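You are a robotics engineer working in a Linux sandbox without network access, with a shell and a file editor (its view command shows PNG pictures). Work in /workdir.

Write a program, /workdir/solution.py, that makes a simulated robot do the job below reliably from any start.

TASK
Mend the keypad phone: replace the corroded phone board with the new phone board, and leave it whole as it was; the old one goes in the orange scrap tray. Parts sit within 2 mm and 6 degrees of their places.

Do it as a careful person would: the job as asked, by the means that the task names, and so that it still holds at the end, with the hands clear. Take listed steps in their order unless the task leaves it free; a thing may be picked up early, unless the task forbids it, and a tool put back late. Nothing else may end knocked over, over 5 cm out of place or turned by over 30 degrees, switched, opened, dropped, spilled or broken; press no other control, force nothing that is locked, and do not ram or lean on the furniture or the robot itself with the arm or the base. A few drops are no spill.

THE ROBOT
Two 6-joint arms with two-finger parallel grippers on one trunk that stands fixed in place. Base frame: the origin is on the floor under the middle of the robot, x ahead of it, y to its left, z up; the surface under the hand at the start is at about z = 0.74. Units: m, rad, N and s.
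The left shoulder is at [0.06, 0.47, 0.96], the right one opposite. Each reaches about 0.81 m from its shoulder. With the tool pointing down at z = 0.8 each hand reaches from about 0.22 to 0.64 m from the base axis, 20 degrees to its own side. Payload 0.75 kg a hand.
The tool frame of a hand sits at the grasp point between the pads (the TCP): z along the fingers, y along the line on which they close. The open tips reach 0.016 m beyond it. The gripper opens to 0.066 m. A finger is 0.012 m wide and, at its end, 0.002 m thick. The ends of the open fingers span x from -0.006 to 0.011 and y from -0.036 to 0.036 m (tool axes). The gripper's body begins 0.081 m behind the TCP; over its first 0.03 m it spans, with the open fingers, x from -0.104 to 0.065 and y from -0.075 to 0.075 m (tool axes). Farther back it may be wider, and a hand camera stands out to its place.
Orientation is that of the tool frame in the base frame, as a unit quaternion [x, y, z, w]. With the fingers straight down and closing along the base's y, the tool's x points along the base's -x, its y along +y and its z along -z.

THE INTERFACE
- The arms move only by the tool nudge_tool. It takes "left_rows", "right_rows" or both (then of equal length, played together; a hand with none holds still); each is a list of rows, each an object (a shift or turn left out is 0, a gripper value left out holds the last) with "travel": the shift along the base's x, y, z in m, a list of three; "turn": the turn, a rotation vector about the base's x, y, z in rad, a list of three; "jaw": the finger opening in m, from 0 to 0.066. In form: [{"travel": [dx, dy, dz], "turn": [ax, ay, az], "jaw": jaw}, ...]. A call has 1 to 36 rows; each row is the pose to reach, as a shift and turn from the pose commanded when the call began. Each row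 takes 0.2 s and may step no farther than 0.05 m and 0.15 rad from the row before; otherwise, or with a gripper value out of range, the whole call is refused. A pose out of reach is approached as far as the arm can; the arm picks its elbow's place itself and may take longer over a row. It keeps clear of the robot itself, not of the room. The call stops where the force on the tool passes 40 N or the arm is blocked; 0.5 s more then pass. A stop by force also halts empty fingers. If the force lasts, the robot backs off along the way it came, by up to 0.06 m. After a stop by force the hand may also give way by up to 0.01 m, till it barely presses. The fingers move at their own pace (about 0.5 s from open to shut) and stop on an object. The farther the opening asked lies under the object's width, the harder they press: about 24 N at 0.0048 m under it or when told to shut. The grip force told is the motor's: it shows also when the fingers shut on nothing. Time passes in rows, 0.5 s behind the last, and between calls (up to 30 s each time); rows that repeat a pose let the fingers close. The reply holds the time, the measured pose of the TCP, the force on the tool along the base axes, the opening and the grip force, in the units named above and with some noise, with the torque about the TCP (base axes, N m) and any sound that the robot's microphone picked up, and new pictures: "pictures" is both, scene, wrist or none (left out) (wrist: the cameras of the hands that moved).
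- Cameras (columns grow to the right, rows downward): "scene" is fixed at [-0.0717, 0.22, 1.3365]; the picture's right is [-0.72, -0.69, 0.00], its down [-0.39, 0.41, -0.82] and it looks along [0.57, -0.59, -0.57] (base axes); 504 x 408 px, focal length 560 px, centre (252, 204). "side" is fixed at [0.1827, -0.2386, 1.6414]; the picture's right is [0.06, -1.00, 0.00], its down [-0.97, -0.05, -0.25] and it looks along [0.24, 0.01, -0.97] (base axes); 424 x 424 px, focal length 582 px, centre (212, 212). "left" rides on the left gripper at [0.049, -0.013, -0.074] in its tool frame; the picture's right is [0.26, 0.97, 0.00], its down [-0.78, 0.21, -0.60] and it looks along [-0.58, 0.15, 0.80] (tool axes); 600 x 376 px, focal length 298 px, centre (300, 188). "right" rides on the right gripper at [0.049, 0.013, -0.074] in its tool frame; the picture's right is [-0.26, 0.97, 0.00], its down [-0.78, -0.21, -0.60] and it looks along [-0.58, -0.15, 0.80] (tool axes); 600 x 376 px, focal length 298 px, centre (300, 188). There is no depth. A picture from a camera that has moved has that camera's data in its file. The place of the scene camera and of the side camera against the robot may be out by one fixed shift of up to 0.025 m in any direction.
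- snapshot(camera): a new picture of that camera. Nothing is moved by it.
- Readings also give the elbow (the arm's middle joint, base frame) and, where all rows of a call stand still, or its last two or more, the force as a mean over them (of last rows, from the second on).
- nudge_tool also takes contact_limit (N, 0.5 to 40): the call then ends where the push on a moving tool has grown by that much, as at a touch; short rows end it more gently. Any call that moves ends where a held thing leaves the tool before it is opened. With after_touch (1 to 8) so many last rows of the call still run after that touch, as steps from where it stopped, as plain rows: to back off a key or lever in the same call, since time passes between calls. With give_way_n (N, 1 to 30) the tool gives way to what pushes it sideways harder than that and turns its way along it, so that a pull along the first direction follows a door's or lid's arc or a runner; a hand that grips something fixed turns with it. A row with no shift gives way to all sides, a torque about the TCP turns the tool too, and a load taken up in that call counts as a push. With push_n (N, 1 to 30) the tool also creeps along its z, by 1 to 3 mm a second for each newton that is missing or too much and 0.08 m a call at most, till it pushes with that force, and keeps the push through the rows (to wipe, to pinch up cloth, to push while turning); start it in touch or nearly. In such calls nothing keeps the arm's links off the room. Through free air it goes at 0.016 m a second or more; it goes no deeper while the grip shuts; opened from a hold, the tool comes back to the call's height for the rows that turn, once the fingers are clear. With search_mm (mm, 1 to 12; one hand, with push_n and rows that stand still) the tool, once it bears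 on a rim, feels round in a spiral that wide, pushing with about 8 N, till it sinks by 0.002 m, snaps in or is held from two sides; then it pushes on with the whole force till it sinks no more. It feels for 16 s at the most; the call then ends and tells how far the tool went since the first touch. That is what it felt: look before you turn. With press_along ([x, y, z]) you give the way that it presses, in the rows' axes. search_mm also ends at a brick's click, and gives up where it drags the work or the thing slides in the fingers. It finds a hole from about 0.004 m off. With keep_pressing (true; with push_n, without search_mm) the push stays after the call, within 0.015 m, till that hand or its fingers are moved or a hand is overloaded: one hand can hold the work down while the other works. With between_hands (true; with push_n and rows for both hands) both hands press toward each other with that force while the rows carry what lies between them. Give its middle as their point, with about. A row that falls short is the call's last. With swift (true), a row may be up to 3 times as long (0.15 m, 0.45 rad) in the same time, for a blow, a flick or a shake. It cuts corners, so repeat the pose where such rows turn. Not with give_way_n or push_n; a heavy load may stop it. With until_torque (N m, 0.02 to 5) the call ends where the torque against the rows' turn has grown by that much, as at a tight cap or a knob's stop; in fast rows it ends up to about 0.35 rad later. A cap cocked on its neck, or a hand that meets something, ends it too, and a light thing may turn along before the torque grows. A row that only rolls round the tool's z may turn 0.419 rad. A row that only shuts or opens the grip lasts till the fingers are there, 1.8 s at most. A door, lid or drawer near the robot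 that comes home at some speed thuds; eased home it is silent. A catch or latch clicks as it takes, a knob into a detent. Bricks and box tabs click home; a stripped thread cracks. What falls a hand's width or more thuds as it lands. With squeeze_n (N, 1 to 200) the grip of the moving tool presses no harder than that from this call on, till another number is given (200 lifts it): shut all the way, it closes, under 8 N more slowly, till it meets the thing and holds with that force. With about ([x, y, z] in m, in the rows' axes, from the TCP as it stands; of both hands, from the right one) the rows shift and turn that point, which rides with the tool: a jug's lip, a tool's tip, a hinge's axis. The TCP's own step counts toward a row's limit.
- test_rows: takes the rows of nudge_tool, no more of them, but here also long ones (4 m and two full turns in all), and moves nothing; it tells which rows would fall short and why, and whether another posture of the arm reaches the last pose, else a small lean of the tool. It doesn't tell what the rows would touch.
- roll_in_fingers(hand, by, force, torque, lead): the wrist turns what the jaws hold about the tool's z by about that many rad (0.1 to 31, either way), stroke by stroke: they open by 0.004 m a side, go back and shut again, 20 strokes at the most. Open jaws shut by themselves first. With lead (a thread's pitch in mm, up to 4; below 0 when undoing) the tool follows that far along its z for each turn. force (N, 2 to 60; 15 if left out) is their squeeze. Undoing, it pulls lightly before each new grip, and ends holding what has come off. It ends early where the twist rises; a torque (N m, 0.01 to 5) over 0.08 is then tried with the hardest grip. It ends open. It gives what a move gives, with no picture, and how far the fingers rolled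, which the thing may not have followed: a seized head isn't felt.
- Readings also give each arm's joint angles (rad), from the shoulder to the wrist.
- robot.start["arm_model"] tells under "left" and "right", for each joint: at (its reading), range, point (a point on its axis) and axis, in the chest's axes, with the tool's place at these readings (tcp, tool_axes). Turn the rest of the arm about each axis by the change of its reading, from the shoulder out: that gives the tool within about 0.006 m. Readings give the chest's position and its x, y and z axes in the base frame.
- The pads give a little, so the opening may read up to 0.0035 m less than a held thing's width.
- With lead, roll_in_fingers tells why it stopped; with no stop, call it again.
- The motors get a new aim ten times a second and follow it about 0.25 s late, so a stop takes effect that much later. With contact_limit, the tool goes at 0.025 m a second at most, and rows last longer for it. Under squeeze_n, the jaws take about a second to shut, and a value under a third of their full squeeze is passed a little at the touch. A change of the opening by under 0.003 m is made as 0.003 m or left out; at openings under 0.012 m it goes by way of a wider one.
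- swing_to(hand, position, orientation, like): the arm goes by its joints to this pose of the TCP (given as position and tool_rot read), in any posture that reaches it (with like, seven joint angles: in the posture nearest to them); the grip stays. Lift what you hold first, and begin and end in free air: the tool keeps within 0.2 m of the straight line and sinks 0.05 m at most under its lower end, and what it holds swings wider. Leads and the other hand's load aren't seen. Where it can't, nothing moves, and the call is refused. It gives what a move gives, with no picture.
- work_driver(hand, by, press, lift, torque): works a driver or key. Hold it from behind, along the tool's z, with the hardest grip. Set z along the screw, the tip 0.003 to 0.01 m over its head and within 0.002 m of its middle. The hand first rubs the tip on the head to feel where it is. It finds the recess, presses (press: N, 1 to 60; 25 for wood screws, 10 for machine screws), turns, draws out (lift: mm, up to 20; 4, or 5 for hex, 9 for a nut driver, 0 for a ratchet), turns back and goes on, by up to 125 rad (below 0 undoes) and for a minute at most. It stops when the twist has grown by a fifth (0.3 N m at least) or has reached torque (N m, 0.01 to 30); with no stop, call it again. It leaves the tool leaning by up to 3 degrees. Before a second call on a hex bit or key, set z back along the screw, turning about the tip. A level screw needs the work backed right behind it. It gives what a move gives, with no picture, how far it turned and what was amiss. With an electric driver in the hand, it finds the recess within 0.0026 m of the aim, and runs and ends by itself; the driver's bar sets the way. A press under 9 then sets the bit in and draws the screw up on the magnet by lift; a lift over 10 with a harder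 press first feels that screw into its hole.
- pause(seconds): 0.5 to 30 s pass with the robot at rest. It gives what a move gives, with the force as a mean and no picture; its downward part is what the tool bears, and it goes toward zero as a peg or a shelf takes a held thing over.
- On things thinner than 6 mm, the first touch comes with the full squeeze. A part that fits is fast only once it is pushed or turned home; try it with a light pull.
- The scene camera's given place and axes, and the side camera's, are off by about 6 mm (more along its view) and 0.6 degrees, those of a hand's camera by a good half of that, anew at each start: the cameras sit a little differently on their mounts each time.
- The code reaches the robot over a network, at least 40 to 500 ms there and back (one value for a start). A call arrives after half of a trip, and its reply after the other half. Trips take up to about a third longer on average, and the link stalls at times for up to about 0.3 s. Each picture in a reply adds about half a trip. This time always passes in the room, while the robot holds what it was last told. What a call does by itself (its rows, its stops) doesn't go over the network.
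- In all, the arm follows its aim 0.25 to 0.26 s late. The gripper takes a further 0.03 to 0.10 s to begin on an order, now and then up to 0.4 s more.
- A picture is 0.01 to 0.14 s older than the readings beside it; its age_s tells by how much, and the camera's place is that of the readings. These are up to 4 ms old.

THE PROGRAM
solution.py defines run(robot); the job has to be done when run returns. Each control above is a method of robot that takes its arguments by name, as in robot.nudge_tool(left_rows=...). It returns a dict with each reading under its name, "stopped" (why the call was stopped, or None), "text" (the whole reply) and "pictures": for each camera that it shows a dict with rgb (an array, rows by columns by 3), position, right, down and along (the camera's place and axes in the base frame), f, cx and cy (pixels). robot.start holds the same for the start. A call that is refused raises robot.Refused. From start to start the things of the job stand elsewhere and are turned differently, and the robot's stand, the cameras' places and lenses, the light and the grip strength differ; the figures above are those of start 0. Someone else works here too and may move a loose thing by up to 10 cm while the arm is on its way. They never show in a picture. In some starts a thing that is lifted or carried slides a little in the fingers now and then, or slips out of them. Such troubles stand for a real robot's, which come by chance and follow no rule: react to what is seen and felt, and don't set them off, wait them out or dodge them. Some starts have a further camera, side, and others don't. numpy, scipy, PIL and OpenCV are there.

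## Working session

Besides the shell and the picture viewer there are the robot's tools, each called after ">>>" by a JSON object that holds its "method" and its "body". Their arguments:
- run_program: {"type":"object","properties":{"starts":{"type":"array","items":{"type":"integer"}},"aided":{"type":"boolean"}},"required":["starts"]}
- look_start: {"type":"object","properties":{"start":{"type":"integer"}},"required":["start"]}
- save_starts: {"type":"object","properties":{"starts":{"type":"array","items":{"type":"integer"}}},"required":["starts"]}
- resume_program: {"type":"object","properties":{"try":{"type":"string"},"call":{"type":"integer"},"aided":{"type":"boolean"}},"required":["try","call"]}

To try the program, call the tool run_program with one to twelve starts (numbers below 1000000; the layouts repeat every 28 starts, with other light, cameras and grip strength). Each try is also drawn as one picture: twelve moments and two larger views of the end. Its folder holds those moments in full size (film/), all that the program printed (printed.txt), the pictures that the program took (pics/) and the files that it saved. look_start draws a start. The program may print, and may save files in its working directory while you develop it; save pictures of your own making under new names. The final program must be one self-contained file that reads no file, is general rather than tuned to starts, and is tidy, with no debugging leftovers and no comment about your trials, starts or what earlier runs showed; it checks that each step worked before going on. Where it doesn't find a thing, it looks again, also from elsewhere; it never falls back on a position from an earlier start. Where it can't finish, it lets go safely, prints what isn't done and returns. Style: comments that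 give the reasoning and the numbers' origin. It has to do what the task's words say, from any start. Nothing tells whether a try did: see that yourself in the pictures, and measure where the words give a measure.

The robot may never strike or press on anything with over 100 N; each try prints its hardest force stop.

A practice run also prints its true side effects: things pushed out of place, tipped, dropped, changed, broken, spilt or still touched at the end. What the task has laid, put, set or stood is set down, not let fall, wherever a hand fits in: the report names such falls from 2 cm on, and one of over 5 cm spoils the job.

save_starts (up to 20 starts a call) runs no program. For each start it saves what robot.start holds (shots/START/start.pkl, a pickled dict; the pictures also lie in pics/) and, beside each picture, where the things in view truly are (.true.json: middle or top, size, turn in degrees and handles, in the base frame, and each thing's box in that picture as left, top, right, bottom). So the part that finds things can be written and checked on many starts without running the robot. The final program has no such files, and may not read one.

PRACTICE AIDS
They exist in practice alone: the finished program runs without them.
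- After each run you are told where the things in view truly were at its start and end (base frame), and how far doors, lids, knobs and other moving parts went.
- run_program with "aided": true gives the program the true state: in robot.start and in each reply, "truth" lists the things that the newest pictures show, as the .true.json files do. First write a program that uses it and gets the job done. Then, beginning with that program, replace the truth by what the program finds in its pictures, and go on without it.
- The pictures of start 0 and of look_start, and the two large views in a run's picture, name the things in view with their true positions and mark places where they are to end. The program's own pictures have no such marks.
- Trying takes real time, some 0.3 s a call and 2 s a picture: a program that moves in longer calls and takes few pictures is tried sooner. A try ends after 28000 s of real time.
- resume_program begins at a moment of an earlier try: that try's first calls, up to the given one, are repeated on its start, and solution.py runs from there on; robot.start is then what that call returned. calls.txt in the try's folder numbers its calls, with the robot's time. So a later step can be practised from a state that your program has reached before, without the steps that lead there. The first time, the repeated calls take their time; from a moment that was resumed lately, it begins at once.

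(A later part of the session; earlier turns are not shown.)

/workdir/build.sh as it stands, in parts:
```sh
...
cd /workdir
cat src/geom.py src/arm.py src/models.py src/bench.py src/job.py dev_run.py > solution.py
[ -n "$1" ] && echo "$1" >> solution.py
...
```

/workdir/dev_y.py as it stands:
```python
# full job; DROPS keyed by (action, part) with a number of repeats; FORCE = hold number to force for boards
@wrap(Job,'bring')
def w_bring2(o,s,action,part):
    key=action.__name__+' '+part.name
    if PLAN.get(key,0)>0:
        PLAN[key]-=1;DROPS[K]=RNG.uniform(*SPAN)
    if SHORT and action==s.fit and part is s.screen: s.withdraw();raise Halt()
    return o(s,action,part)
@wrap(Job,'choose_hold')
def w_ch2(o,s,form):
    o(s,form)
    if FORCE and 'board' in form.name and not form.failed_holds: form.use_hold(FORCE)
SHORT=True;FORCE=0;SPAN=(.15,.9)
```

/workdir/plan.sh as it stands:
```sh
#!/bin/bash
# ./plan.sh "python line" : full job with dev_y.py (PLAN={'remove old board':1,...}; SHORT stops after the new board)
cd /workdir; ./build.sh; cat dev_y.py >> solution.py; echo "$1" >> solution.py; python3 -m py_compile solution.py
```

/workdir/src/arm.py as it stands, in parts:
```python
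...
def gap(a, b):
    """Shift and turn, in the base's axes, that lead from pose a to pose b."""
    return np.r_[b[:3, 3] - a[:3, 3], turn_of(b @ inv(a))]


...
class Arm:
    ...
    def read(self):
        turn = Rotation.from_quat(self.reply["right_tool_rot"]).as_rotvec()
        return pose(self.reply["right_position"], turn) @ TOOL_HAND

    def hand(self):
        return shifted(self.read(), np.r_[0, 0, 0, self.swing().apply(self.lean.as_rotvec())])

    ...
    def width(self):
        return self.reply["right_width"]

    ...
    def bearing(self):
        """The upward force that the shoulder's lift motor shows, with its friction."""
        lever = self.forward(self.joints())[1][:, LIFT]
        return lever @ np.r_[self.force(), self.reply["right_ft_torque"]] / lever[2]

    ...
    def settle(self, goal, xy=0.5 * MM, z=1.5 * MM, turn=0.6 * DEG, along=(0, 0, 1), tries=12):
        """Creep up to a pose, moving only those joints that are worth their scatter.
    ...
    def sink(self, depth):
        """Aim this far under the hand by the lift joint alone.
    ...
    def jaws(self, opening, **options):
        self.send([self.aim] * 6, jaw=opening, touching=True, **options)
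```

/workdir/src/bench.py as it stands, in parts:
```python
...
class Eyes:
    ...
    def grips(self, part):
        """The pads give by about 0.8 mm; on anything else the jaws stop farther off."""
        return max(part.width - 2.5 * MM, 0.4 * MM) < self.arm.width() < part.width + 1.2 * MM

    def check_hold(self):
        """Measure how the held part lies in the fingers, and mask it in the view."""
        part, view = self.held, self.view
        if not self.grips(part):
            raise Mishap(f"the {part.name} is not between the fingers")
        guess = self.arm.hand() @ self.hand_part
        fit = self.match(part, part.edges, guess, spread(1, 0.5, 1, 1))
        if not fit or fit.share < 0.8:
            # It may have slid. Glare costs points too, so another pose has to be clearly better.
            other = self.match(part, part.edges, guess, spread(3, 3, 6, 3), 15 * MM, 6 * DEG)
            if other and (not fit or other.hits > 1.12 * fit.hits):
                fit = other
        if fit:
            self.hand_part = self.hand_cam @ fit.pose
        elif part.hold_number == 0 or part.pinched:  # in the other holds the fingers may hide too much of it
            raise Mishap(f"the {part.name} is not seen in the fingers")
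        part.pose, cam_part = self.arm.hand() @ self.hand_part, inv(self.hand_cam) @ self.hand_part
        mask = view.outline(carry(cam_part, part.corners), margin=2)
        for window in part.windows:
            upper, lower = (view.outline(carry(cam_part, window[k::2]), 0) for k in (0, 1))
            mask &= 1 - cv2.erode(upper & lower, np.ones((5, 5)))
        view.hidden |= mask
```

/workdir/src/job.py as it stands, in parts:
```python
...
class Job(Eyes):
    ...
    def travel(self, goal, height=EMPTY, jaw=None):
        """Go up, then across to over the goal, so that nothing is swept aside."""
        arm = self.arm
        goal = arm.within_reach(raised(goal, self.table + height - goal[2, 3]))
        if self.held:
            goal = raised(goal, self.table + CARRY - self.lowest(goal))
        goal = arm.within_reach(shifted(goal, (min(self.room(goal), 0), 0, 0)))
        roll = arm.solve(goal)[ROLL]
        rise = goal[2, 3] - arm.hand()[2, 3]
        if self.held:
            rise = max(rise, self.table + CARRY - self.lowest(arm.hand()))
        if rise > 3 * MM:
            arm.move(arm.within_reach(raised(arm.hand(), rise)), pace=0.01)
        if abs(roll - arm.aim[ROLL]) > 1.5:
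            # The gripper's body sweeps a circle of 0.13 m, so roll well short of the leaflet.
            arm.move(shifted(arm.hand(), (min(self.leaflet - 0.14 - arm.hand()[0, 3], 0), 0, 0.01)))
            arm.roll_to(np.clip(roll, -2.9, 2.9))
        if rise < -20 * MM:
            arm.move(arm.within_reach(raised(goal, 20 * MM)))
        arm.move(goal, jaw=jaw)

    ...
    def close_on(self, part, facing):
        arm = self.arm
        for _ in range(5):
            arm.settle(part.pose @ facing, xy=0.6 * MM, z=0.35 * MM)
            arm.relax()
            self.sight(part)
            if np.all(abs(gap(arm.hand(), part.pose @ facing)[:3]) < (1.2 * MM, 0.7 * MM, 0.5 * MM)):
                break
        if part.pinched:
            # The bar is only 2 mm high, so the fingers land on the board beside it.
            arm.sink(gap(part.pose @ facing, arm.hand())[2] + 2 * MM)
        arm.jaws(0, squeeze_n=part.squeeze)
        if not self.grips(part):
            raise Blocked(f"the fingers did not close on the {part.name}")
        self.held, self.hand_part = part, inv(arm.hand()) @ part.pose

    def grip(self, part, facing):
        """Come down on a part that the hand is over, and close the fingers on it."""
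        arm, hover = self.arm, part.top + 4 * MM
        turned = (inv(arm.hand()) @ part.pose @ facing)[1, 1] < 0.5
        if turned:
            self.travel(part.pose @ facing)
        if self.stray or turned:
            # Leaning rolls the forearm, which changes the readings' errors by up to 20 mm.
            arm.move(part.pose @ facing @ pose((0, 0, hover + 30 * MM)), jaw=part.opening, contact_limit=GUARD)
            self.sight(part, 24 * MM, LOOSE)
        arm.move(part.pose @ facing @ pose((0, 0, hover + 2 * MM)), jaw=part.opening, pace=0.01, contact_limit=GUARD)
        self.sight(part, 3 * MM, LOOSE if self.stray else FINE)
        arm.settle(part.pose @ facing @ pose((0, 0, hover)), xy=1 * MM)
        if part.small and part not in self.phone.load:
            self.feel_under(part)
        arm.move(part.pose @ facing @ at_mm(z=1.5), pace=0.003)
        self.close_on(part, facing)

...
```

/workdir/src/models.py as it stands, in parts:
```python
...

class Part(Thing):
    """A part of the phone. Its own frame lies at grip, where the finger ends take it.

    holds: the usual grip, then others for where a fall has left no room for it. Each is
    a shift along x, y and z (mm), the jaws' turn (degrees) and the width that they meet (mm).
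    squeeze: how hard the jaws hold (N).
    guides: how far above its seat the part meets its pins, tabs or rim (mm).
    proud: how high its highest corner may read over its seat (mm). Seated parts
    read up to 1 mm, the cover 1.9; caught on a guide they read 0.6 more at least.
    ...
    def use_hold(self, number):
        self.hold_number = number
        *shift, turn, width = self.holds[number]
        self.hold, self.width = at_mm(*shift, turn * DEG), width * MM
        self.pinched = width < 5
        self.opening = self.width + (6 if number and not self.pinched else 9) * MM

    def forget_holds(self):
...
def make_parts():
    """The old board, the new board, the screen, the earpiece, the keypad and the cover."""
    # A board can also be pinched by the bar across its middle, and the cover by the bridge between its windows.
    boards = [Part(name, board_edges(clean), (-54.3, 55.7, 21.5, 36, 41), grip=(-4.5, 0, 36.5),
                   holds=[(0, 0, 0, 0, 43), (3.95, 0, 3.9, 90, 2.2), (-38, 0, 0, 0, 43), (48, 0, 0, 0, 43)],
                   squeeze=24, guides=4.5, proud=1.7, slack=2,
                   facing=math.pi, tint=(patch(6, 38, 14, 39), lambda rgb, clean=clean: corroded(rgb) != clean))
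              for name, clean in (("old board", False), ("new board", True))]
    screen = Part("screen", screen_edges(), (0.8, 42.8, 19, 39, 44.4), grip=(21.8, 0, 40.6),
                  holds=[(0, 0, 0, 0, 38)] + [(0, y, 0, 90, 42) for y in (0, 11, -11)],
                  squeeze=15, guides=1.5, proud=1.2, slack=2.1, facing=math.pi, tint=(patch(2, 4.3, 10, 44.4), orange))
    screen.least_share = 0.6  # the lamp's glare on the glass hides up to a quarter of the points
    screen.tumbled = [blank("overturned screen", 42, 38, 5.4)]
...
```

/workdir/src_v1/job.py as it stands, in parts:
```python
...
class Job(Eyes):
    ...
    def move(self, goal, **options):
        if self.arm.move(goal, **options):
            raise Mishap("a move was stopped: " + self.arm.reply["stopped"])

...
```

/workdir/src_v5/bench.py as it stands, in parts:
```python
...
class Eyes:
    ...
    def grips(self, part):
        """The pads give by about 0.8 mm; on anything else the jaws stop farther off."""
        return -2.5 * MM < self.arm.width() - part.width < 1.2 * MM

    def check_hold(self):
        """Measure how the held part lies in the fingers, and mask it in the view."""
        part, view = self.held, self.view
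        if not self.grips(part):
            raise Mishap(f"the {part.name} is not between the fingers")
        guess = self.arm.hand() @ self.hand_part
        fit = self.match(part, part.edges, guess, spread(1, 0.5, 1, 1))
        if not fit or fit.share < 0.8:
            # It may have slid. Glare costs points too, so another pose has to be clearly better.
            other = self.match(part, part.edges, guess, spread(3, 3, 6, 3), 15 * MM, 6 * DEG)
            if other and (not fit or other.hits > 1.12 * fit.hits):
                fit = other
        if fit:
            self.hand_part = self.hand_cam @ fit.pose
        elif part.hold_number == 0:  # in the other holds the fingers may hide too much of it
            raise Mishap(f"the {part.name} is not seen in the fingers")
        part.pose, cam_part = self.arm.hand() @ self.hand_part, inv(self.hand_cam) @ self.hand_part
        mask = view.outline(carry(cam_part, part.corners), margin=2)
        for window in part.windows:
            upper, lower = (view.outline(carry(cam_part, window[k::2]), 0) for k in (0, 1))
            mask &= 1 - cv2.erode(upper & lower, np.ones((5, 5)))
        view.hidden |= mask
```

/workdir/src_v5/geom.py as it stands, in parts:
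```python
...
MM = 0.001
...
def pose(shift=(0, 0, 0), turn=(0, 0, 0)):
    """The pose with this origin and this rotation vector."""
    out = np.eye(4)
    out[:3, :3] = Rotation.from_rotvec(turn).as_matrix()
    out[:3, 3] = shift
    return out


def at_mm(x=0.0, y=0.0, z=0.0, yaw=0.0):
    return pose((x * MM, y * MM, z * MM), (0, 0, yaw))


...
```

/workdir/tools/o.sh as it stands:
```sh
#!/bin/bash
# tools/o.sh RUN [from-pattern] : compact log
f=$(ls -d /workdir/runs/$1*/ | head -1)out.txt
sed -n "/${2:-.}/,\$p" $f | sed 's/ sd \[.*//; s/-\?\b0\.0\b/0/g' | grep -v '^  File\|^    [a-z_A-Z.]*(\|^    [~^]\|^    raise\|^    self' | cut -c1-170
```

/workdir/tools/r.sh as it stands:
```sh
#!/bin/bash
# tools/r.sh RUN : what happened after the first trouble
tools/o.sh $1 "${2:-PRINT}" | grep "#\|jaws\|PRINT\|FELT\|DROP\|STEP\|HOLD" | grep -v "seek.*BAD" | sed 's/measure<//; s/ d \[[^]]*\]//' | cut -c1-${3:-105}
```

```bash
cd /workdir && tools/o.sh 046 | grep "RESULT\|sink\|jaws\|close_on" | sed 's/measure<//; s/ d \[[^]]*\]//' | cut -c1-130
```

```text
  #3 c210 sight<close_on new board 223 0.95  hand [26.0 -0.6 4.7|0.2 -0.6 89.9]
  #4 c224 sight<close_on new board 219 0.95  hand [26.0 -0.4 3.7|0.2 -0.9 90.0]
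    sink c225 1.8 [-0.1 -0.5 -0.5|0 -0.2 0] b 3.5
    jaws c226 [-0.1 -0.1 0.2|0 0.2 0.2] w 46.2 g 8.0 b 2.4
RESULT 47 8 ok w 46.2 46.2 [0 0 0|0.1 0 0] [26.9 -0.6 3.1|0.6 0.3 -89.9]
    sink c241 3.0 [-0.3 -0.1 -2.2|0 0.2 0] b 1.1
    jaws c245 [-0.1 -0.3 0.4|-0.2 0 0.2] w 53.0 g 0 b -0.9
  #10 c261 sight<close_on new board 195 0.92  hand [4.3 -0.3 4.4|-0.3 -0.3 90.0]
    sink c262 2.5 [-0.2 0.1 -1.6|0 0 0] b 1.9
    jaws c263 [-0.7 1.2 -0.3|0 0 0.2] w 1.0 g 9.6 b 4.6
RESULT 2.2 8 ok w 1.0 1.0 [-0.1 0 0|0 0.6 0] [4.3 0.4 2.7|1.3 -0.6 -89.9]
    sink c278 3.0 [-1.1 -1.2 -3.9|-0.3 0.2 0] b 0.1
    jaws c283 [0.4 -0.3 0.3|-0.1 -0.1 -0.2] w 10.9 g 0.2 b -0.3
  #16 c302 sight<close_on new board 220 0.92  hand [26.5 -1.0 3.9|-0.2 -0.4 90.6]
  #17 c305 sight<close_on new board 226 0.96  hand [26.5 -0.7 4.1|-0.1 -0.3 90.3]
  #18 c308 sight<close_on new board 225 0.97  hand [26.2 -0.1 4.2|0.1 -0.4 89.9]
    sink c309 2.3 [-0.5 -0.3 -0.7|-0.1 0.2 0] b 1.9
    jaws c310 [0.3 0 0|0 0 0] w 45.9 g 19.5 b 3.4
RESULT 47 24 ok w 45.9 45.9 [0 0 0|0.3 0 -0.1] [26.9 -0.4 2.9|-0.5 -0.4 -90.1]
    sink c325 3.0 [0.3 -0.5 -1.8|-0.1 0.1 -0.2] b 1.4
    jaws c328 [-0.1 0.7 0.2|0.2 0.1 0] w 52.7 g 0.3 b -0.3
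  #24 c344 sight<close_on new board 222 0.96  hand [27.2 0.2 4.3|-0.4 -0.3 90.1]
    sink c345 2.4 [0 -0.2 -1.1|-0.1 0.1 0] b 2.8
    jaws c346 [-0.1 0.2 -0.1|0 0.2 0] w 45.9 g 12.8 b 4.1
RESULT 47 14 ok w 45.9 45.9 [0 0 0|0.3 0 -0.1] [26.8 -0.1 2.9|-0.7 -0.4 -89.9]
    sink c361 3.0 [-0.5 0 -1.7|-0.1 0.2 0.1] b 0.1
    jaws c365 [0.2 -0.1 0.2|-0.1 -0.1 0.2] w 53.0 g 0 b 0.5
  #30 c385 sight<close_on new board 193 0.92  hand [4.3 -0.1 4.0|0.1 0.4 90.0]
    sink c386 2.1 [0 -0.1 -0.3|-0.1 -0.1 0] b 0.7
    jaws c387 [-0.2 -0.6 -0.7|0 0.2 0] w 0.7 g 13.2 b 1.8
RESULT 2.2 4 ok w 0.7 0.7 [-0.1 0 0.1|-0.2 1.3 0] [4.4 -0.3 2.8|2.3 -1.9 -89.9]
    sink c402 3.0 [-0.4 -0.7 -1.4|-0.2 0.1 0] b 0.7
    jaws c406 [0.8 -0.6 0.2|0.2 0 0] w 10.9 g 0.1 b 0.7
  #36 c431 sight<close_on new board 219 0.94  hand [26.0 -0.6 4.2|-0.2 -0.3 90.0]
    sink c432 2.3 [0.6 0.2 -1.0|0.1 -0.4 0] b 1.5
    jaws c433 [0 -0.2 -0.2|-0.1 0.1 -0.2] w 46.2 g 6.8 b 4.1
RESULT 47 8 ok w 46.2 46.2 [0 0 0|0.1 0 0] [26.9 -0.2 2.9|-0.2 -0.5 -90.1]
    sink c448 3.0 [-0.4 -0.2 -2.3|-0.2 0.2 0.2] b 3.1
    jaws c450 [-0.2 0.3 0.1|0.2 0.2 0] w 53.0 g 0.1 b -0.3
  #42 c467 sight<close_on new board 193 0.93  hand [4.1 -0.1 4.2|0 0 90.0]
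    sink c468 2.3 [-0.2 -0.1 -1.4|0 0.2 0] b 1.9
    jaws c469 [0 0 0|-0.1 -0.1 0] w 1.0 g 9.0 b 3.1
RESULT 2.2 8 ok w 1.0 1.0 [-0.2 0 0.1|-0.2 1.7 0] [4.4 0 2.7|1.8 -1.3 -89.9]
    sink c484 3.0 [-0.6 -0.9 -2.3|-0.1 0.1 0.2] b 0.6
    jaws c488 [0.5 0.2 0.4|0.2 0.2 0] w 10.9 g 0.1 b -0.3
  #48 c512 sight<close_on new board 226 0.97  hand [25.6 -0.8 3.2|-0.4 -0.4 90.3]
  #49 c526 sight<close_on new board 221 0.95  hand [26.3 -0.6 3.5|-0.4 -0.9 90.1]
    sink c527 1.6 [0.2 0.1 -0.2|0 -0.2 0] b 3.4
    jaws c528 [0.4 0.5 0.2|0 0 0] w 45.2 g 19.1 b 6.8
RESULT 47 24 e tool; the commanded pose is now the measured one
    jaws c531 [-0.9 0.1 0.1|0.1 0.2 0.1] w 53.4 g 0 b -0.2
  #53 c550 sight<close_on new board 221 0.96  hand [26.2 0.5 4.2|-0.1 -0.4 90.1]
    sink c551 2.3 [-0.5 -0.5 -1.1|-0.2 0 0] b 2.4
    jaws c552 [1.1 -0.2 0.5|0.2 0 -0.2] w 45.6 g 12.3 b 6.7
RESULT 47 14 e tool; the commanded pose is now the measured one
    jaws c555 [-0.2 -0.5 0.5|-0.2 0.2 0] w 53.0 g 0 b -0.2
  #57 c571 sight<close_on new board 195 0.92  hand [4.2 -0.4 4.3|0.1 0.4 90.1]
    sink c572 2.4 [-0.3 -0.5 0|-0.1 0.1 0] b 0.6
    jaws c573 [-0.2 -0.4 -0.7|-0.1 0.1 0] w 0.3 g 33.0 b 1.2
RESULT 2.2 4 the fingers did not close on the new board
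    jaws c575 [-0.4 0.7 0.1|0.1 0.1 -0.2] w 11.6 g 0 b -0.2
```

```bash
cd /workdir && python3 - <<'E'
def sub(p,a,b):
    s=open(p).read();assert s.count(a)==1,(p,a,s.count(a));open(p,'w').write(s.replace(a,b))
sub('src/models.py','(3.95, 0, 3.9, 90, 2.2), (-38','BY_BARS, (-38')
sub('src/models.py','''    # A board can also be pinched by the bar across its middle, and''','''    # A board can also be taken by the two bars that guide the screen, and''')
sub('src/models.py','''        self.pinched = width < 5
        self.opening = self.width + (6 if number and not self.pinched else 9) * MM
''','''        self.by_bars = self.holds[number] is BY_BARS
        self.opening = self.width + (6 if number else 9) * MM
''')
sub('src/models.py','''class Part(Thing):''','''BY_BARS = (26.45, 0, 3.9, 90, 47)


class Part(Thing):''')
sub('src/bench.py','''        return max(part.width - 2.5 * MM, 0.4 * MM) < self.arm.width() < part.width + 1.2 * MM
''','''        return -2.5 * MM < self.arm.width() - part.width < 1.2 * MM
''')
sub('src/bench.py','''        elif part.hold_number == 0 or part.pinched:  # in''','''        elif part.hold_number == 0:  # in''')
sub('src/job.py','''        if part.pinched:
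            # The bar is only 2 mm high, so the fingers land on the board beside it.
            arm.sink(gap(part.pose @ facing, arm.hand())[2] + 2 * MM)
        arm.jaws(0, squeeze_n=part.squeeze)''','''        if part.by_bars:
            # They are only 2 mm high: the fingers have to land on the board, and a hard grip squeezes them out.
            arm.sink(gap(part.pose @ facing, arm.hand())[2] + 1.7 * MM)
        arm.jaws(0, squeeze_n=7 if part.by_bars else part.squeeze)''')
E
./plan.sh "PLAN={'remove old board':1,'fit new board':1};FORCE=0;SPAN=(.25,.8)"
```

```text
(no output)
```

>>> {"method": "run_program", "body": {"starts": [1,2,3,5,6,9]}}

```text
start 1: the program ran to its end; ended at 720 s after 409 calls; force stops 0; side effects: none; picture: runs/047_start1/film.png
truly, at the start (base frame, m): new phone board middle [0.511, -0.149, 0.755], turned -85.0 degrees; small phone screen middle [0.517, -0.245, 0.782], turned -90.0 degrees; black keypad middle [0.468, -0.245, 0.783], turned -90.0 degrees; red front cover middle [0.495, -0.245, 0.78], turned -90.0 degrees; scrap top [0.495, -0.05, 0.744], turned -90.0 degrees; grey parts rest middle [0.48, -0.35, 0.746], turned -90.0 degrees; woofer middle [0.365, 0.105, 0.756], turned -90.0 degrees; phone holder middle [0.495, -0.245, 0.762], turned -90.0 degrees; green parts rest middle [0.48, -0.425, 0.746], turned -90.0 degrees; woofer middle [0.455, 0.105, 0.756], turned -90.0 degrees; blue board rest middle [0.51, -0.149, 0.746], turned -85.0 degrees; orange scrap tray middle [0.495, -0.05, 0.751], turned -90.0 degrees; grey front panel middle [0.455, 0.197, 0.748], turned -90.0 degrees; phone leaflet middle [0.674, -0.244, 0.887], turned -91.0 degrees; tweeter middle [0.54, 0.105, 0.752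], turned -90.0 degrees; brown speaker cabinet middle [0.455, 0.3, 0.771], turned -90.0 degrees
truly, at the end (base frame, m): new phone board middle [0.496, -0.245, 0.779], turned -90.0 degrees; small phone screen middle [0.501, -0.35, 0.754], turned -90.0 degrees; earpiece middle [0.386, -0.284, 0.742], turned -89.0 degrees; black keypad middle [0.43, -0.349, 0.756], turned -90.0 degrees; red front cover middle [0.472, -0.424, 0.758], turned -90.0 degrees; corroded phone board middle [0.497, -0.046, 0.747], turned -94.0 degrees; scrap top [0.495, -0.05, 0.744], turned -90.0 degrees; phone leaflet middle [0.674, -0.244, 0.887], turned -91.0 degrees; phone holder middle [0.495, -0.245, 0.762], turned -90.0 degrees; blue board rest middle [0.51, -0.149, 0.746], turned -85.0 degrees; grey parts rest middle [0.48, -0.35, 0.746], turned -90.0 degrees; green parts rest middle [0.48, -0.425, 0.746], turned -90.0 degrees; orange scrap tray middle [0.495, -0.05, 0.751], turned -90.0 degrees; woofer middle [0.365, 0.105, 0.756], turned -90.0 degrees; brown speaker cabinet middle [0.455, 0.3, 0.771], turned -90.0 degrees; grey front panel middle [0.455, 0.197, 0.748], turned -90.0 degrees
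a move was dropped for practice
the old board has slipped out of the fingers
the old board may be caught under the new one
the new board is not found
a move was stopped in row 3 (right hand): the held thing left the tool; the commanded pose
the old board has slipped out of the fingers
calls 409 pics 81 501s

start 2: the program ran to its end; ended at 1040 s after 784 calls; force stops 0; side effects: none; picture: runs/047_start2/film.png
truly, at the start (base frame, m): new phone board middle [0.442, -0.144, 0.755], turned -87.0 degrees; small phone screen middle [0.467, -0.245, 0.782], turned -90.0 degrees; black keypad middle [0.418, -0.245, 0.783], turned -90.0 degrees; red front cover middle [0.445, -0.245, 0.78], turned -90.0 degrees; scrap top [0.457, -0.056, 0.744], turned -81.0 degrees; woofer middle [0.315, 0.105, 0.756], turned -90.0 degrees; woofer middle [0.405, 0.105, 0.756], turned -90.0 degrees; orange scrap tray middle [0.457, -0.056, 0.751], turned -81.0 degrees; tweeter middle [0.49, 0.105, 0.752], turned -90.0 degrees; grey parts rest middle [0.43, -0.35, 0.746], turned -90.0 degrees; phone holder middle [0.445, -0.245, 0.762], turned -90.0 degrees; grey front panel middle [0.405, 0.197, 0.748], turned -90.0 degrees; green parts rest middle [0.43, -0.425, 0.746], turned -90.0 degrees; blue board rest middle [0.441, -0.144, 0.746], turned -87.0 degrees; phone leaflet middle [0.619, -0.243, 0.887], turned -89.0 degrees; brown speaker cabinet middle [0.405, 0.3, 0.771], turned -90.0 degrees
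truly, at the end (base frame, m): new phone board middle [0.446, -0.245, 0.779], turned -90.0 degrees; small phone screen middle [0.457, -0.349, 0.754], turned -90.0 degrees; earpiece middle [0.335, -0.282, 0.742], turned -90.0 degrees; black keypad middle [0.385, -0.35, 0.756], turned -90.0 degrees; red front cover middle [0.419, -0.425, 0.758], turned -90.0 degrees; corroded phone board middle [0.457, -0.056, 0.747], turned -81.0 degrees; scrap top [0.457, -0.056, 0.744], turned -80.0 degrees; phone leaflet middle [0.62, -0.243, 0.887], turned -89.0 degrees; phone holder middle [0.445, -0.245, 0.762], turned -90.0 degrees; grey parts rest middle [0.43, -0.35, 0.746], turned -90.0 degrees; blue board rest middle [0.441, -0.144, 0.746], turned -87.0 degrees; green parts rest middle [0.43, -0.425, 0.746], turned -90.0 degrees; orange scrap tray middle [0.457, -0.056, 0.751], turned -80.0 degrees; woofer middle [0.315, 0.105, 0.756], turned -90.0 degrees; brown speaker cabinet middle [0.405, 0.3, 0.771], turned -90.0 degrees; grey front panel middle [0.405, 0.197, 0.748], turned -90.0 degrees
a move was dropped for practice
the old board has slipped out of the fingers
the old board is not found
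a move was dropped for practice
the new board has slipped out of the fingers
a move was stopped in row 3 (right hand): the held thing left the tool; the commanded pose
the new board has slipped out of the fingers
the hand bears on something
the hand bears on something
the hand bears on something
the hand bears on something
calls 784 pics 133 780s

start 3: the program ran to its end; ended at 647 s after 407 calls; force stops 0; side effects: none; picture: runs/047_start3/film.png
truly, at the start (base frame, m): new phone board middle [0.466, -0.139, 0.755], turned -79.0 degrees; small phone screen middle [0.517, -0.245, 0.782], turned -90.0 degrees; black keypad middle [0.468, -0.245, 0.783], turned -90.0 degrees; red front cover middle [0.495, -0.245, 0.78], turned -90.0 degrees; scrap top [0.495, -0.05, 0.744], turned -90.0 degrees; woofer middle [0.365, 0.105, 0.756], turned -90.0 degrees; woofer middle [0.455, 0.105, 0.756], turned -90.0 degrees; green parts rest middle [0.48, -0.425, 0.746], turned -90.0 degrees; orange scrap tray middle [0.495, -0.05, 0.751], turned -90.0 degrees; grey parts rest middle [0.48, -0.35, 0.746], turned -90.0 degrees; blue board rest middle [0.465, -0.139, 0.746], turned -79.0 degrees; tweeter middle [0.54, 0.105, 0.752], turned -90.0 degrees; grey front panel middle [0.455, 0.197, 0.748], turned -90.0 degrees; phone holder middle [0.495, -0.245, 0.762], turned -90.0 degrees; brown speaker cabinet middle [0.455, 0.3, 0.771], turned -90.0 degrees; phone leaflet middle [0.679, -0.238, 0.887], turned -92.0 degrees
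truly, at the end (base frame, m): new phone board middle [0.496, -0.245, 0.779], turned -90.0 degrees; small phone screen middle [0.525, -0.351, 0.754], turned -90.0 degrees; earpiece middle [0.386, -0.288, 0.742], turned -91.0 degrees; black keypad middle [0.432, -0.35, 0.756], turned -90.0 degrees; red front cover middle [0.468, -0.423, 0.758], turned -91.0 degrees; corroded phone board middle [0.495, -0.049, 0.747], turned -93.0 degrees; scrap top [0.495, -0.05, 0.744], turned -90.0 degrees; phone holder middle [0.495, -0.245, 0.762], turned -90.0 degrees; phone leaflet middle [0.679, -0.238, 0.887], turned -92.0 degrees; grey parts rest middle [0.48, -0.35, 0.746], turned -90.0 degrees; blue board rest middle [0.465, -0.139, 0.746], turned -79.0 degrees; green parts rest middle [0.48, -0.425, 0.746], turned -90.0 degrees; orange scrap tray middle [0.495, -0.05, 0.751], turned -90.0 degrees; woofer middle [0.365, 0.105, 0.756], turned -90.0 degrees; brown speaker cabinet middle [0.455, 0.3, 0.771], turned -90.0 degrees; grey front panel middle [0.455, 0.197, 0.748], turned -90.0 degrees
a move was dropped for practice
the old board has slipped out of the fingers
a move was stopped in row 3 (right hand): the held thing left the tool; the commanded pose
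the old board has slipped out of the fingers
a move was dropped for practice
the new board has slipped out of the fingers
calls 407 pics 69 437s

start 5: the program ran to its end; ended at 611 s after 458 calls; force stops 0; side effects: none; picture: runs/047_start5/film.png
truly, at the start (base frame, m): new phone board middle [0.414, -0.143, 0.755], turned -90.0 degrees; small phone screen middle [0.467, -0.245, 0.782], turned -90.0 degrees; black keypad middle [0.418, -0.245, 0.783], turned -90.0 degrees; red front cover middle [0.445, -0.245, 0.78], turned -90.0 degrees; scrap top [0.445, -0.05, 0.744], turned -90.0 degrees; woofer middle [0.315, 0.105, 0.756], turned -90.0 degrees; orange scrap tray middle [0.445, -0.05, 0.751], turned -90.0 degrees; woofer middle [0.405, 0.105, 0.756], turned -90.0 degrees; blue board rest middle [0.413, -0.143, 0.746], turned -90.0 degrees; tweeter middle [0.49, 0.105, 0.752], turned -90.0 degrees; grey front panel middle [0.405, 0.197, 0.748], turned -90.0 degrees; green parts rest middle [0.43, -0.425, 0.746], turned -90.0 degrees; grey parts rest middle [0.43, -0.35, 0.746], turned -90.0 degrees; phone holder middle [0.445, -0.245, 0.762], turned -90.0 degrees; phone leaflet middle [0.624, -0.252, 0.887], turned -89.0 degrees; brown speaker cabinet middle [0.405, 0.3, 0.771], turned -90.0 degrees
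truly, at the end (base frame, m): new phone board middle [0.446, -0.245, 0.779], turned -90.0 degrees; small phone screen middle [0.454, -0.349, 0.754], turned -90.0 degrees; earpiece middle [0.336, -0.286, 0.742], turned -91.0 degrees; black keypad middle [0.383, -0.35, 0.756], turned -90.0 degrees; red front cover middle [0.423, -0.424, 0.758], turned -90.0 degrees; corroded phone board middle [0.448, -0.049, 0.747], turned -90.0 degrees; scrap top [0.445, -0.05, 0.744], turned -90.0 degrees; phone leaflet middle [0.624, -0.252, 0.887], turned -89.0 degrees; phone holder middle [0.445, -0.245, 0.762], turned -90.0 degrees; grey parts rest middle [0.43, -0.35, 0.746], turned -90.0 degrees; blue board rest middle [0.413, -0.142, 0.746], turned -90.0 degrees; green parts rest middle [0.43, -0.425, 0.746], turned -90.0 degrees; orange scrap tray middle [0.445, -0.05, 0.751], turned -90.0 degrees; woofer middle [0.315, 0.105, 0.756], turned -90.0 degrees; brown speaker cabinet middle [0.405, 0.3, 0.771], turned -90.0 degrees; grey front panel middle [0.405, 0.197, 0.748], turned -90.0 degrees
a move was dropped for practice
the old board has slipped out of the fingers
a move was dropped for practice
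the new board has slipped out of the fingers
calls 458 pics 69 412s

start 6: the program ran to its end; ended at 492 s after 364 calls; force stops 0; side effects: none; picture: runs/047_start6/film.png
truly, at the start (base frame, m): new phone board middle [0.435, -0.133, 0.755], turned -94.0 degrees; small phone screen middle [0.467, -0.245, 0.782], turned -90.0 degrees; black keypad middle [0.418, -0.245, 0.783], turned -90.0 degrees; red front cover middle [0.445, -0.245, 0.78], turned -90.0 degrees; scrap top [0.445, -0.05, 0.744], turned -90.0 degrees; woofer middle [0.315, 0.105, 0.756], turned -90.0 degrees; green parts rest middle [0.43, -0.425, 0.746], turned -90.0 degrees; grey parts rest middle [0.43, -0.35, 0.746], turned -90.0 degrees; woofer middle [0.405, 0.105, 0.756], turned -90.0 degrees; orange scrap tray middle [0.445, -0.05, 0.751], turned -90.0 degrees; blue board rest middle [0.434, -0.133, 0.746], turned -94.0 degrees; phone holder middle [0.445, -0.245, 0.762], turned -90.0 degrees; tweeter middle [0.49, 0.105, 0.752], turned -90.0 degrees; grey front panel middle [0.405, 0.197, 0.748], turned -90.0 degrees; phone leaflet middle [0.624, -0.25, 0.887], turned -87.0 degrees; brown speaker cabinet middle [0.405, 0.3, 0.771], turned -90.0 degrees
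truly, at the end (base frame, m): new phone board middle [0.446, -0.245, 0.779], turned -90.0 degrees; small phone screen middle [0.479, -0.35, 0.754], turned -90.0 degrees; earpiece middle [0.335, -0.287, 0.742], turned -91.0 degrees; black keypad middle [0.385, -0.35, 0.756], turned -90.0 degrees; red front cover middle [0.421, -0.425, 0.758], turned -90.0 degrees; corroded phone board middle [0.446, -0.049, 0.747], turned -90.0 degrees; scrap top [0.445, -0.049, 0.744], turned -90.0 degrees; phone leaflet middle [0.624, -0.25, 0.887], turned -87.0 degrees; phone holder middle [0.445, -0.245, 0.762], turned -90.0 degrees; grey parts rest middle [0.43, -0.35, 0.746], turned -90.0 degrees; blue board rest middle [0.434, -0.133, 0.746], turned -94.0 degrees; green parts rest middle [0.43, -0.425, 0.746], turned -90.0 degrees; orange scrap tray middle [0.445, -0.049, 0.751], turned -90.0 degrees; woofer middle [0.315, 0.105, 0.756], turned -90.0 degrees; brown speaker cabinet middle [0.405, 0.3, 0.771], turned -90.0 degrees; grey front panel middle [0.405, 0.197, 0.748], turned -90.0 degrees
a move was dropped for practice
the old board has slipped out of the fingers
a move was dropped for practice
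the new board has slipped out of the fingers
calls 364 pics 67 355s

start 9: the program ran to its end; ended at 679 s after 415 calls; force stops 0; side effects: none; picture: runs/047_start9/film.png
truly, at the start (base frame, m): new phone board middle [0.436, -0.146, 0.755], turned -90.0 degrees; small phone screen middle [0.467, -0.245, 0.782], turned -90.0 degrees; black keypad middle [0.418, -0.245, 0.783], turned -90.0 degrees; red front cover middle [0.445, -0.245, 0.78], turned -90.0 degrees; scrap top [0.445, -0.05, 0.744], turned -90.0 degrees; woofer middle [0.315, 0.105, 0.756], turned -90.0 degrees; woofer middle [0.405, 0.105, 0.756], turned -90.0 degrees; orange scrap tray middle [0.445, -0.05, 0.751], turned -90.0 degrees; green parts rest middle [0.43, -0.425, 0.746], turned -90.0 degrees; grey parts rest middle [0.43, -0.35, 0.746], turned -90.0 degrees; tweeter middle [0.49, 0.105, 0.752], turned -90.0 degrees; blue board rest middle [0.435, -0.146, 0.746], turned -90.0 degrees; phone holder middle [0.445, -0.245, 0.762], turned -90.0 degrees; grey front panel middle [0.405, 0.197, 0.748], turned -90.0 degrees; phone leaflet middle [0.633, -0.274, 0.887], turned -91.0 degrees; brown speaker cabinet middle [0.405, 0.3, 0.771], turned -90.0 degrees
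truly, at the end (base frame, m): new phone board middle [0.446, -0.245, 0.779], turned -90.0 degrees; small phone screen middle [0.465, -0.35, 0.754], turned -90.0 degrees; earpiece middle [0.335, -0.283, 0.742], turned -90.0 degrees; black keypad middle [0.383, -0.35, 0.756], turned -90.0 degrees; red front cover middle [0.426, -0.425, 0.758], turned -90.0 degrees; corroded phone board middle [0.446, -0.05, 0.747], turned -90.0 degrees; scrap top [0.445, -0.05, 0.744], turned -90.0 degrees; phone holder middle [0.445, -0.245, 0.762], turned -90.0 degrees; phone leaflet middle [0.633, -0.274, 0.887], turned -91.0 degrees; blue board rest middle [0.435, -0.145, 0.746], turned -90.0 degrees; grey parts rest middle [0.43, -0.35, 0.746], turned -90.0 degrees; green parts rest middle [0.43, -0.425, 0.746], turned -90.0 degrees; orange scrap tray middle [0.445, -0.05, 0.751], turned -90.0 degrees; woofer middle [0.315, 0.105, 0.756], turned -90.0 degrees; brown speaker cabinet middle [0.405, 0.3, 0.771], turned -90.0 degrees; grey front panel middle [0.405, 0.197, 0.748], turned -90.0 degrees
a move was dropped for practice
the old board has slipped out of the fingers
a move was dropped for practice
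the new board has slipped out of the fingers
calls 415 pics 69 444s
```

```bash
cd /workdir && for r in 1 2 3; do echo == $r; tools/o.sh 047_start$r "DROP old" | grep -v "seek.*BAD\|in_tray\|deepen" | grep -B9 "left the tool" | grep -v "^PRINT\|!!" | sed 's/measure<//; s/ d \[[^]]*\]//' | cut -c1-125; done; tools/r.sh 047_start2 "DROP new" 120 | grep -v "in_tray\|check_hold" | head -60
```

```text
== 1
    move c312 travel<visit<lay_aside [-7.2 81.6 -2.7|-11.6 -19.1 87.9] err [-1.3 1.2 -1.4|-1.4 0.2 0] b -0.9 w 46.2
  #66 c313 check_hold<look<visit old board 78 0.60  hand [26.4 -1.5 2.3|-7.6 10.6 89.4]
  #66 c313 check_hold<look<visit old board 115 0.86  hand [26.6 -1.1 4.9|-14.9 17.0 88.5]
  #66 c313 spot<visit scrap tray 133 1.00  hand [25.1 -46.5 64.3|0.6 -3.3 0.9]
    move c314 travel<set_down<lay_aside [0 0 20.9|0 0 0] err [0.1 -1.0 -0.4|-0.2 0 -0.4] b -1.8 w 46.2
    move c315 travel<set_down<lay_aside [-64.7 0 10.0|0 0 0] err [-1.0 -0.5 -1.7|-0.1 -0.1 0.1] b 0.1 w 46.2
    move c318 travel<set_down<lay_aside [66.4 49.8 -7.5|0.4 -8.1 3.3] err [-2.2 -0.2 1.2|0.4 -0.1 0.5] b -1.4 w 46.2
    move c319 set_down<lay_aside<remove [3.6 1.5 -45.8|-1.8 1.5 -0.5] err [0.6 -0.5 1.3|0.1 -0.2 0] b -1.5 w 46.2
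    settle 2 calls [1.2 0.1 6.3|0.1 -0.2 0] -> [0 0.2 0.6|0.1 0.1 -0.1] b -1.2
== 2
    settle 1 calls [-1.4 0.1 -1.0|0 0.2 -0.1] -> [-0.4 -0.1 0.2|0 0 -0.1] b 0.4
  #66 c403 sight<close_on new board 166 0.73  hand [27.0 0.4 4.1|0.3 -0.1 -90.2]
    sink c404 1.8 [-0.1 0 -0.2|0 0 0] b 0.7
    jaws c405 [-0.1 0.5 0|0 0 0.2] w 45.6 g 7.3 b 1.4
    move c406 pick<remove<recover [0 0 4.0|0 0 0] err [-1.2 -0.9 -1.6|-0.4 0.3 -0.3] b -1.1 w 45.4
    move c407 pick<remove<recover [1.2 0.9 5.6|0.4 -0.3 0.3] err [-0.3 -0.1 -1.0|0.2 -0.1 0.2] b 0.4 w 45.4
  #67 c408 check_hold<look<remove new board 189 0.94  hand [26.7 1.1 4.3|0.8 -2.9 -89.3]
    move c409 travel<set_down<lay_aside [0 0 46.2|0 0 0] err [0 0.3 -2.7|0 0 -0.2] b -2.0 w 45.4
    move c410 travel<set_down<lay_aside [-60.4 0 10.0|0 0 0] err [-0.9 0.7 -1.6|0.1 0 0] b -0.2 w 45.4
== 3
    move c260 travel<visit<lay_aside [52.2 81.0 -10.7|-2.6 -2.1 5.6] err [1.0 0.9 0|0.1 -0.3 0.1] b -1.0 w 46.2
  #41 c261 check_hold<look<visit old board 122 0.90  hand [27.0 0.8 2.8|2.3 -1.6 89.7]
  #41 c261 spot<visit scrap tray 84 0.98  hand [20.9 -52.4 60.7|0.2 -2.2 2.0]
    move c262 travel<set_down<lay_aside [0 0 9.8|0 0 0] err [3.7 -0.2 3.3|0.4 -0.4 0] b -0.9 w 46.2
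    move c263 travel<set_down<lay_aside [-60.6 0 10.0|0 0 0] err [-1.2 0.1 -1.7|-0.1 -0.1 0] b 0.2 w 46.2
    move c266 travel<set_down<lay_aside [63.6 50.2 -12.1|5.9 -2.2 -5.1] err [2.7 -1.8 1.7|-0.4 -0.2 -0.6] b -1.3 w 46.2
    move c267 set_down<lay_aside<remove [-1.1 3.2 -44.9|0.4 0.2 0.6] err [0 -0.3 -1.9|-0.2 -0.1 0.1] b 1.0 w 46.2
    settle 2 calls [0.7 0.3 3.1|-0.2 -0.1 0.1] -> [-0.1 0.5 1.1|0 0 -0.1] b 0.6
    sink c270 3.0 [-1.7 -1.2 -6.7|-0.4 0.4 0.1] b -1.3
DROP new board 0.05439768329387435
PRINT c380 a move was dropped for practice
PRINT c381 the new board has slipped out of the fingers
    jaws c382 [-0.9 -0.8 0.4|-0.2 0.2 0] w 4.0 g 0.1 b -0.5
  #62 c387 spot<seek_around new board 301 0.95  hand [-3.6 -107.9 90.4|19.5 1.5 -5.8]
  HOLD new board 1 [] -0.4/10.6/-0.2/0.4 [-5.2 67.3 8.9|-19.1 -1.4 5.1]
  #63 c393 spot<visit new board 284 0.88  hand [25.5 -19.3 56.4|13.7 15.2 -88.8]
  #64 c395 sight<grip new board 244 0.81  hand [27.6 0.6 43.7|-0.2 -0.3 -90.3]
  #65 c397 sight<grip new board 194 0.77  hand [27.6 -0.7 15.1|0.3 0.2 -90.0]
  #66 c403 sight<close_on new board 166 0.73  hand [27.0 0.4 4.1|0.3 -0.1 -90.2]
    jaws c405 [-0.1 0.5 0|0 0 0.2] w 45.6 g 7.3 b 1.4
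PRINT c413 a move was stopped in row 3 (right hand): the held thing left the tool; the commanded pose
PRINT c414 the new board has slipped out of the fingers
    jaws c415 [0.1 0.1 0|0 0 0] w 14.1 g 0.1 b 0
  #68 c419 spot<seek_around new board 241 0.98  hand [72.3 -53.2 95.4|13.7 6.1 81.9]
  HOLD new board 0 [] 13.1/5.9/2.8/2.8 [-52.6 79.4 16.9|-11.7 -7.4 -65.0]
  #69 c425 spot<visit new board 276 1.00  hand [11.0 -6.0 49.3|5.1 12.4 0.9]
  #70 c427 sight<grip new board 275 1.00  hand [-0.6 -0.2 38.1|-0.1 0.2 -0.4]
  #71 c429 sight<grip new board 275 0.99  hand [0.1 -0.1 10.7|0.2 -0.2 -0.2]
  #72 c441 sight<close_on new board 272 0.97  hand [-0.3 0.8 0.3|-0.3 0.5 0]
    jaws c442 [-0.1 -0.1 -0.1|0 0 0] w 41.9 g 21.2 b 0.1
    jaws c455 [-2.1 0.3 0.3|-0.2 0.3 -0.3] w 51.0 g 0 b 4.8
  #74 c457 lay_aside<remove new board 275 0.99  hand [0 -3.4 12.6|-3.1 -0.2 -0.2]
  #75 c463 spot<visit phone 297 0.92  hand [40.1 -2.0 72.4|0.4 -0.3 0.3]
  #75 c463 inspect<fit phone 297 0.92  hand [40.1 -2.0 72.4|0.4 -0.3 0.3]
  #76 c465 study_pins<fit phone 214 0.91  hand [-5.2 1.1 45.3|0.2 -0.2 0.3]
  #77 c471 spot<visit new board 273 1.00  hand [-1.3 -0.3 71.8|-1.0 -0.5 -0.1]
  #78 c473 sight<grip new board 270 0.98  hand [-1.1 1.4 11.0|0.2 0.2 0.1]
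PRINT c480 the hand bears on something
    jaws c482 [0 0 0|0 0 0] w 51.8 g 0 b 1.5
STEP 6 old board
  #81 c492 spot<seek_around old board 146 0.79  hand [-93.2 -206.5 57.5|15.8 -14.6 89.1]
  HOLD old board 1 [] -3.4/10.4/-3.4/1.4 [16.5 65.5 6.3|-19.9 -0.6 -0.6]
  #82 c498 spot<visit old board 182 0.97  hand [27.5 -20.8 59.2|16.4 -15.1 88.6]
  #83 c500 sight<grip old board 153 0.86  hand [26.5 1.6 44.1|-1.4 1.1 89.6]
  #84 c502 sight<grip old board 138 0.84  hand [29.6 0.3 15.6|0.3 -0.2 90.0]
  #85 c507 sight<close_on old board 125 0.77  hand [27.4 0.3 4.0|0.1 -0.5 90.2]
    jaws c509 [-0.1 0.3 -0.1|-0.1 -0.1 0.1] w 46.4 g 4.4 b 3.7
  #87 c518 spot<visit scrap tray 84 0.88  hand [20.6 -57.8 59.5|0.9 1.8 0.7]
    jaws c530 [0.1 0 0|0.2 0 0.2] w 50.6 g 0 b 0.7
  #88 c534 lay_aside<remove old board 185 1.00  hand [25.6 0.2 64.8|3.7 -1.2 -89.4]
STEP 7 new board
  #89 c540 spot<visit phone 298 0.96  hand [39.1 -5.0 62.7|-0.5 0.9 0]
  #89 c540 inspect<fit phone 298 0.96  hand [39.1 -5.0 62.7|-0.5 0.9 0]
  #90 c542 study_pins<fit phone 222 0.99  hand [-7.0 1.0 44.3|-0.1 0.8 0]
  #91 c548 spot<visit new board 274 1.00  hand [0.4 1.9 70.6|-0.8 -0.4 0.1]
  #92 c550 sight<grip new board 270 0.98  hand [-1.2 0.7 10.2|0 0.1 0.5]
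PRINT c555 the hand bears on something
    jaws c557 [0 0 0.1|0 0 0] w 50.6 g 0.2 b 1.1
  #93 c562 spot<seek_around new board 264 0.98  hand [-1.6 0.9 133.1|-0.3 -1.4 -0.3]
  HOLD new board 1 [0, 0] 8.4/22.7/6.3/5.2 [-148.9 -62.8 -2.6|1.9 0.9 -90.1]
  #94 c568 spot<visit new board 327 0.99  hand [24.6 1.5 71.7|-0.2 -1.1 -89.8]
  #95 c570 sight<grip new board 305 1.00  hand [27.2 0.1 42.6|-0.3 0.4 -89.8]
  #96 c572 sight<grip new board 240 0.96  hand [25.9 0.1 14.6|-0.4 0.1 -89.8]
  #97 c577 sight<close_on new board 213 0.93  hand [26.3 0.2 3.8|0 0 -90.1]
    jaws c579 [0.3 0.2 0|0 0 0] w 46.2 g 6.4 b 6.6
    jaws c592 [0.3 0 0.1|0 0 0] w 53.3 g 0 b 0
  #99 c594 lay_aside<remove new board 233 0.94  hand [30.1 -0.7 14.5|-1.3 -3.0 -89.9]
  #100 c597 spot<visit phone 316 0.98  hand [40.7 -0.2 70.2|0.2 -0.3 0]
  #100 c597 inspect<fit phone 316 0.98  hand [40.7 -0.2 70.2|0.1 -0.3 0]
```

```bash
cd /workdir && python3 - <<'E'
def sub(p,a,b):
    s=open(p).read();assert s.count(a)==1,(p,a,s.count(a));open(p,'w').write(s.replace(a,b))
sub('src/job.py','''        arm = self.arm
        for _ in range(5):
            arm.settle(part.pose @ facing, xy=0.6 * MM, z=0.35 * MM)
''','''        """A board off its rest leaves the fingers no height to spare, so there they stop short and then land."""
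        arm = self.arm
        lands = part in (self.old, self.new) and (part is self.stray or part.pose[2, 3] < self.table + 6 * MM)
        facing = facing @ at_mm(z=1.4 * lands)
        for _ in range(5):
            arm.settle(part.pose @ facing, xy=0.6 * MM, z=0.35 * MM)
''')
sub('src/job.py','''        if part.by_bars:
            # They are only 2 mm high: the fingers have to land on the board, and a hard grip squeezes them out.
            arm.sink(gap(part.pose @ facing, arm.hand())[2] + 1.7 * MM)
        arm.jaws(0,''','''        for move in (arm.sink, arm.deepen, arm.deepen, arm.deepen) * lands:
            if arm.bearing() < 2.2 and gap(part.pose @ facing, arm.hand())[2] > -1.4 * MM:
                move(1.2 * MM)
        # The bars are only 2 mm high, and a hard grip squeezes them out.
        arm.jaws(0,''')
sub('src/job.py','''        lands = part in (self.old, self.new) and (part is self.stray or part.pose[2, 3] < self.table + 6 * MM)
''','''        lands = part in (self.old, self.new) and (part is self.stray or bool(part.pose[2, 3] < self.table + 6 * MM))
''')
sub('src/models.py','BY_BARS = (26.45, 0, 3.9, 90, 47)','BY_BARS = (26.45, 0, 2.5, 90, 47)')
sub('src/job.py','''        arm.move(part.pose @ facing @ at_mm(z=1.5), pace=0.003)
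        self.close_on''','''        arm.move(part.pose @ facing @ at_mm(z=1.5 + 1.5 * part.by_bars), pace=0.003)
        self.close_on''')
E
./plan.sh "PLAN={k:1 for k in ['fit new board']+list(RNG.choice(['remove front cover','remove keypad','remove screen','remove earpiece','fit screen','fit earpiece','fit keypad','fit front cover'],3,replace=False))};SHORT=False;SPAN=(.1,.92)"
```

```text
(no output)
```

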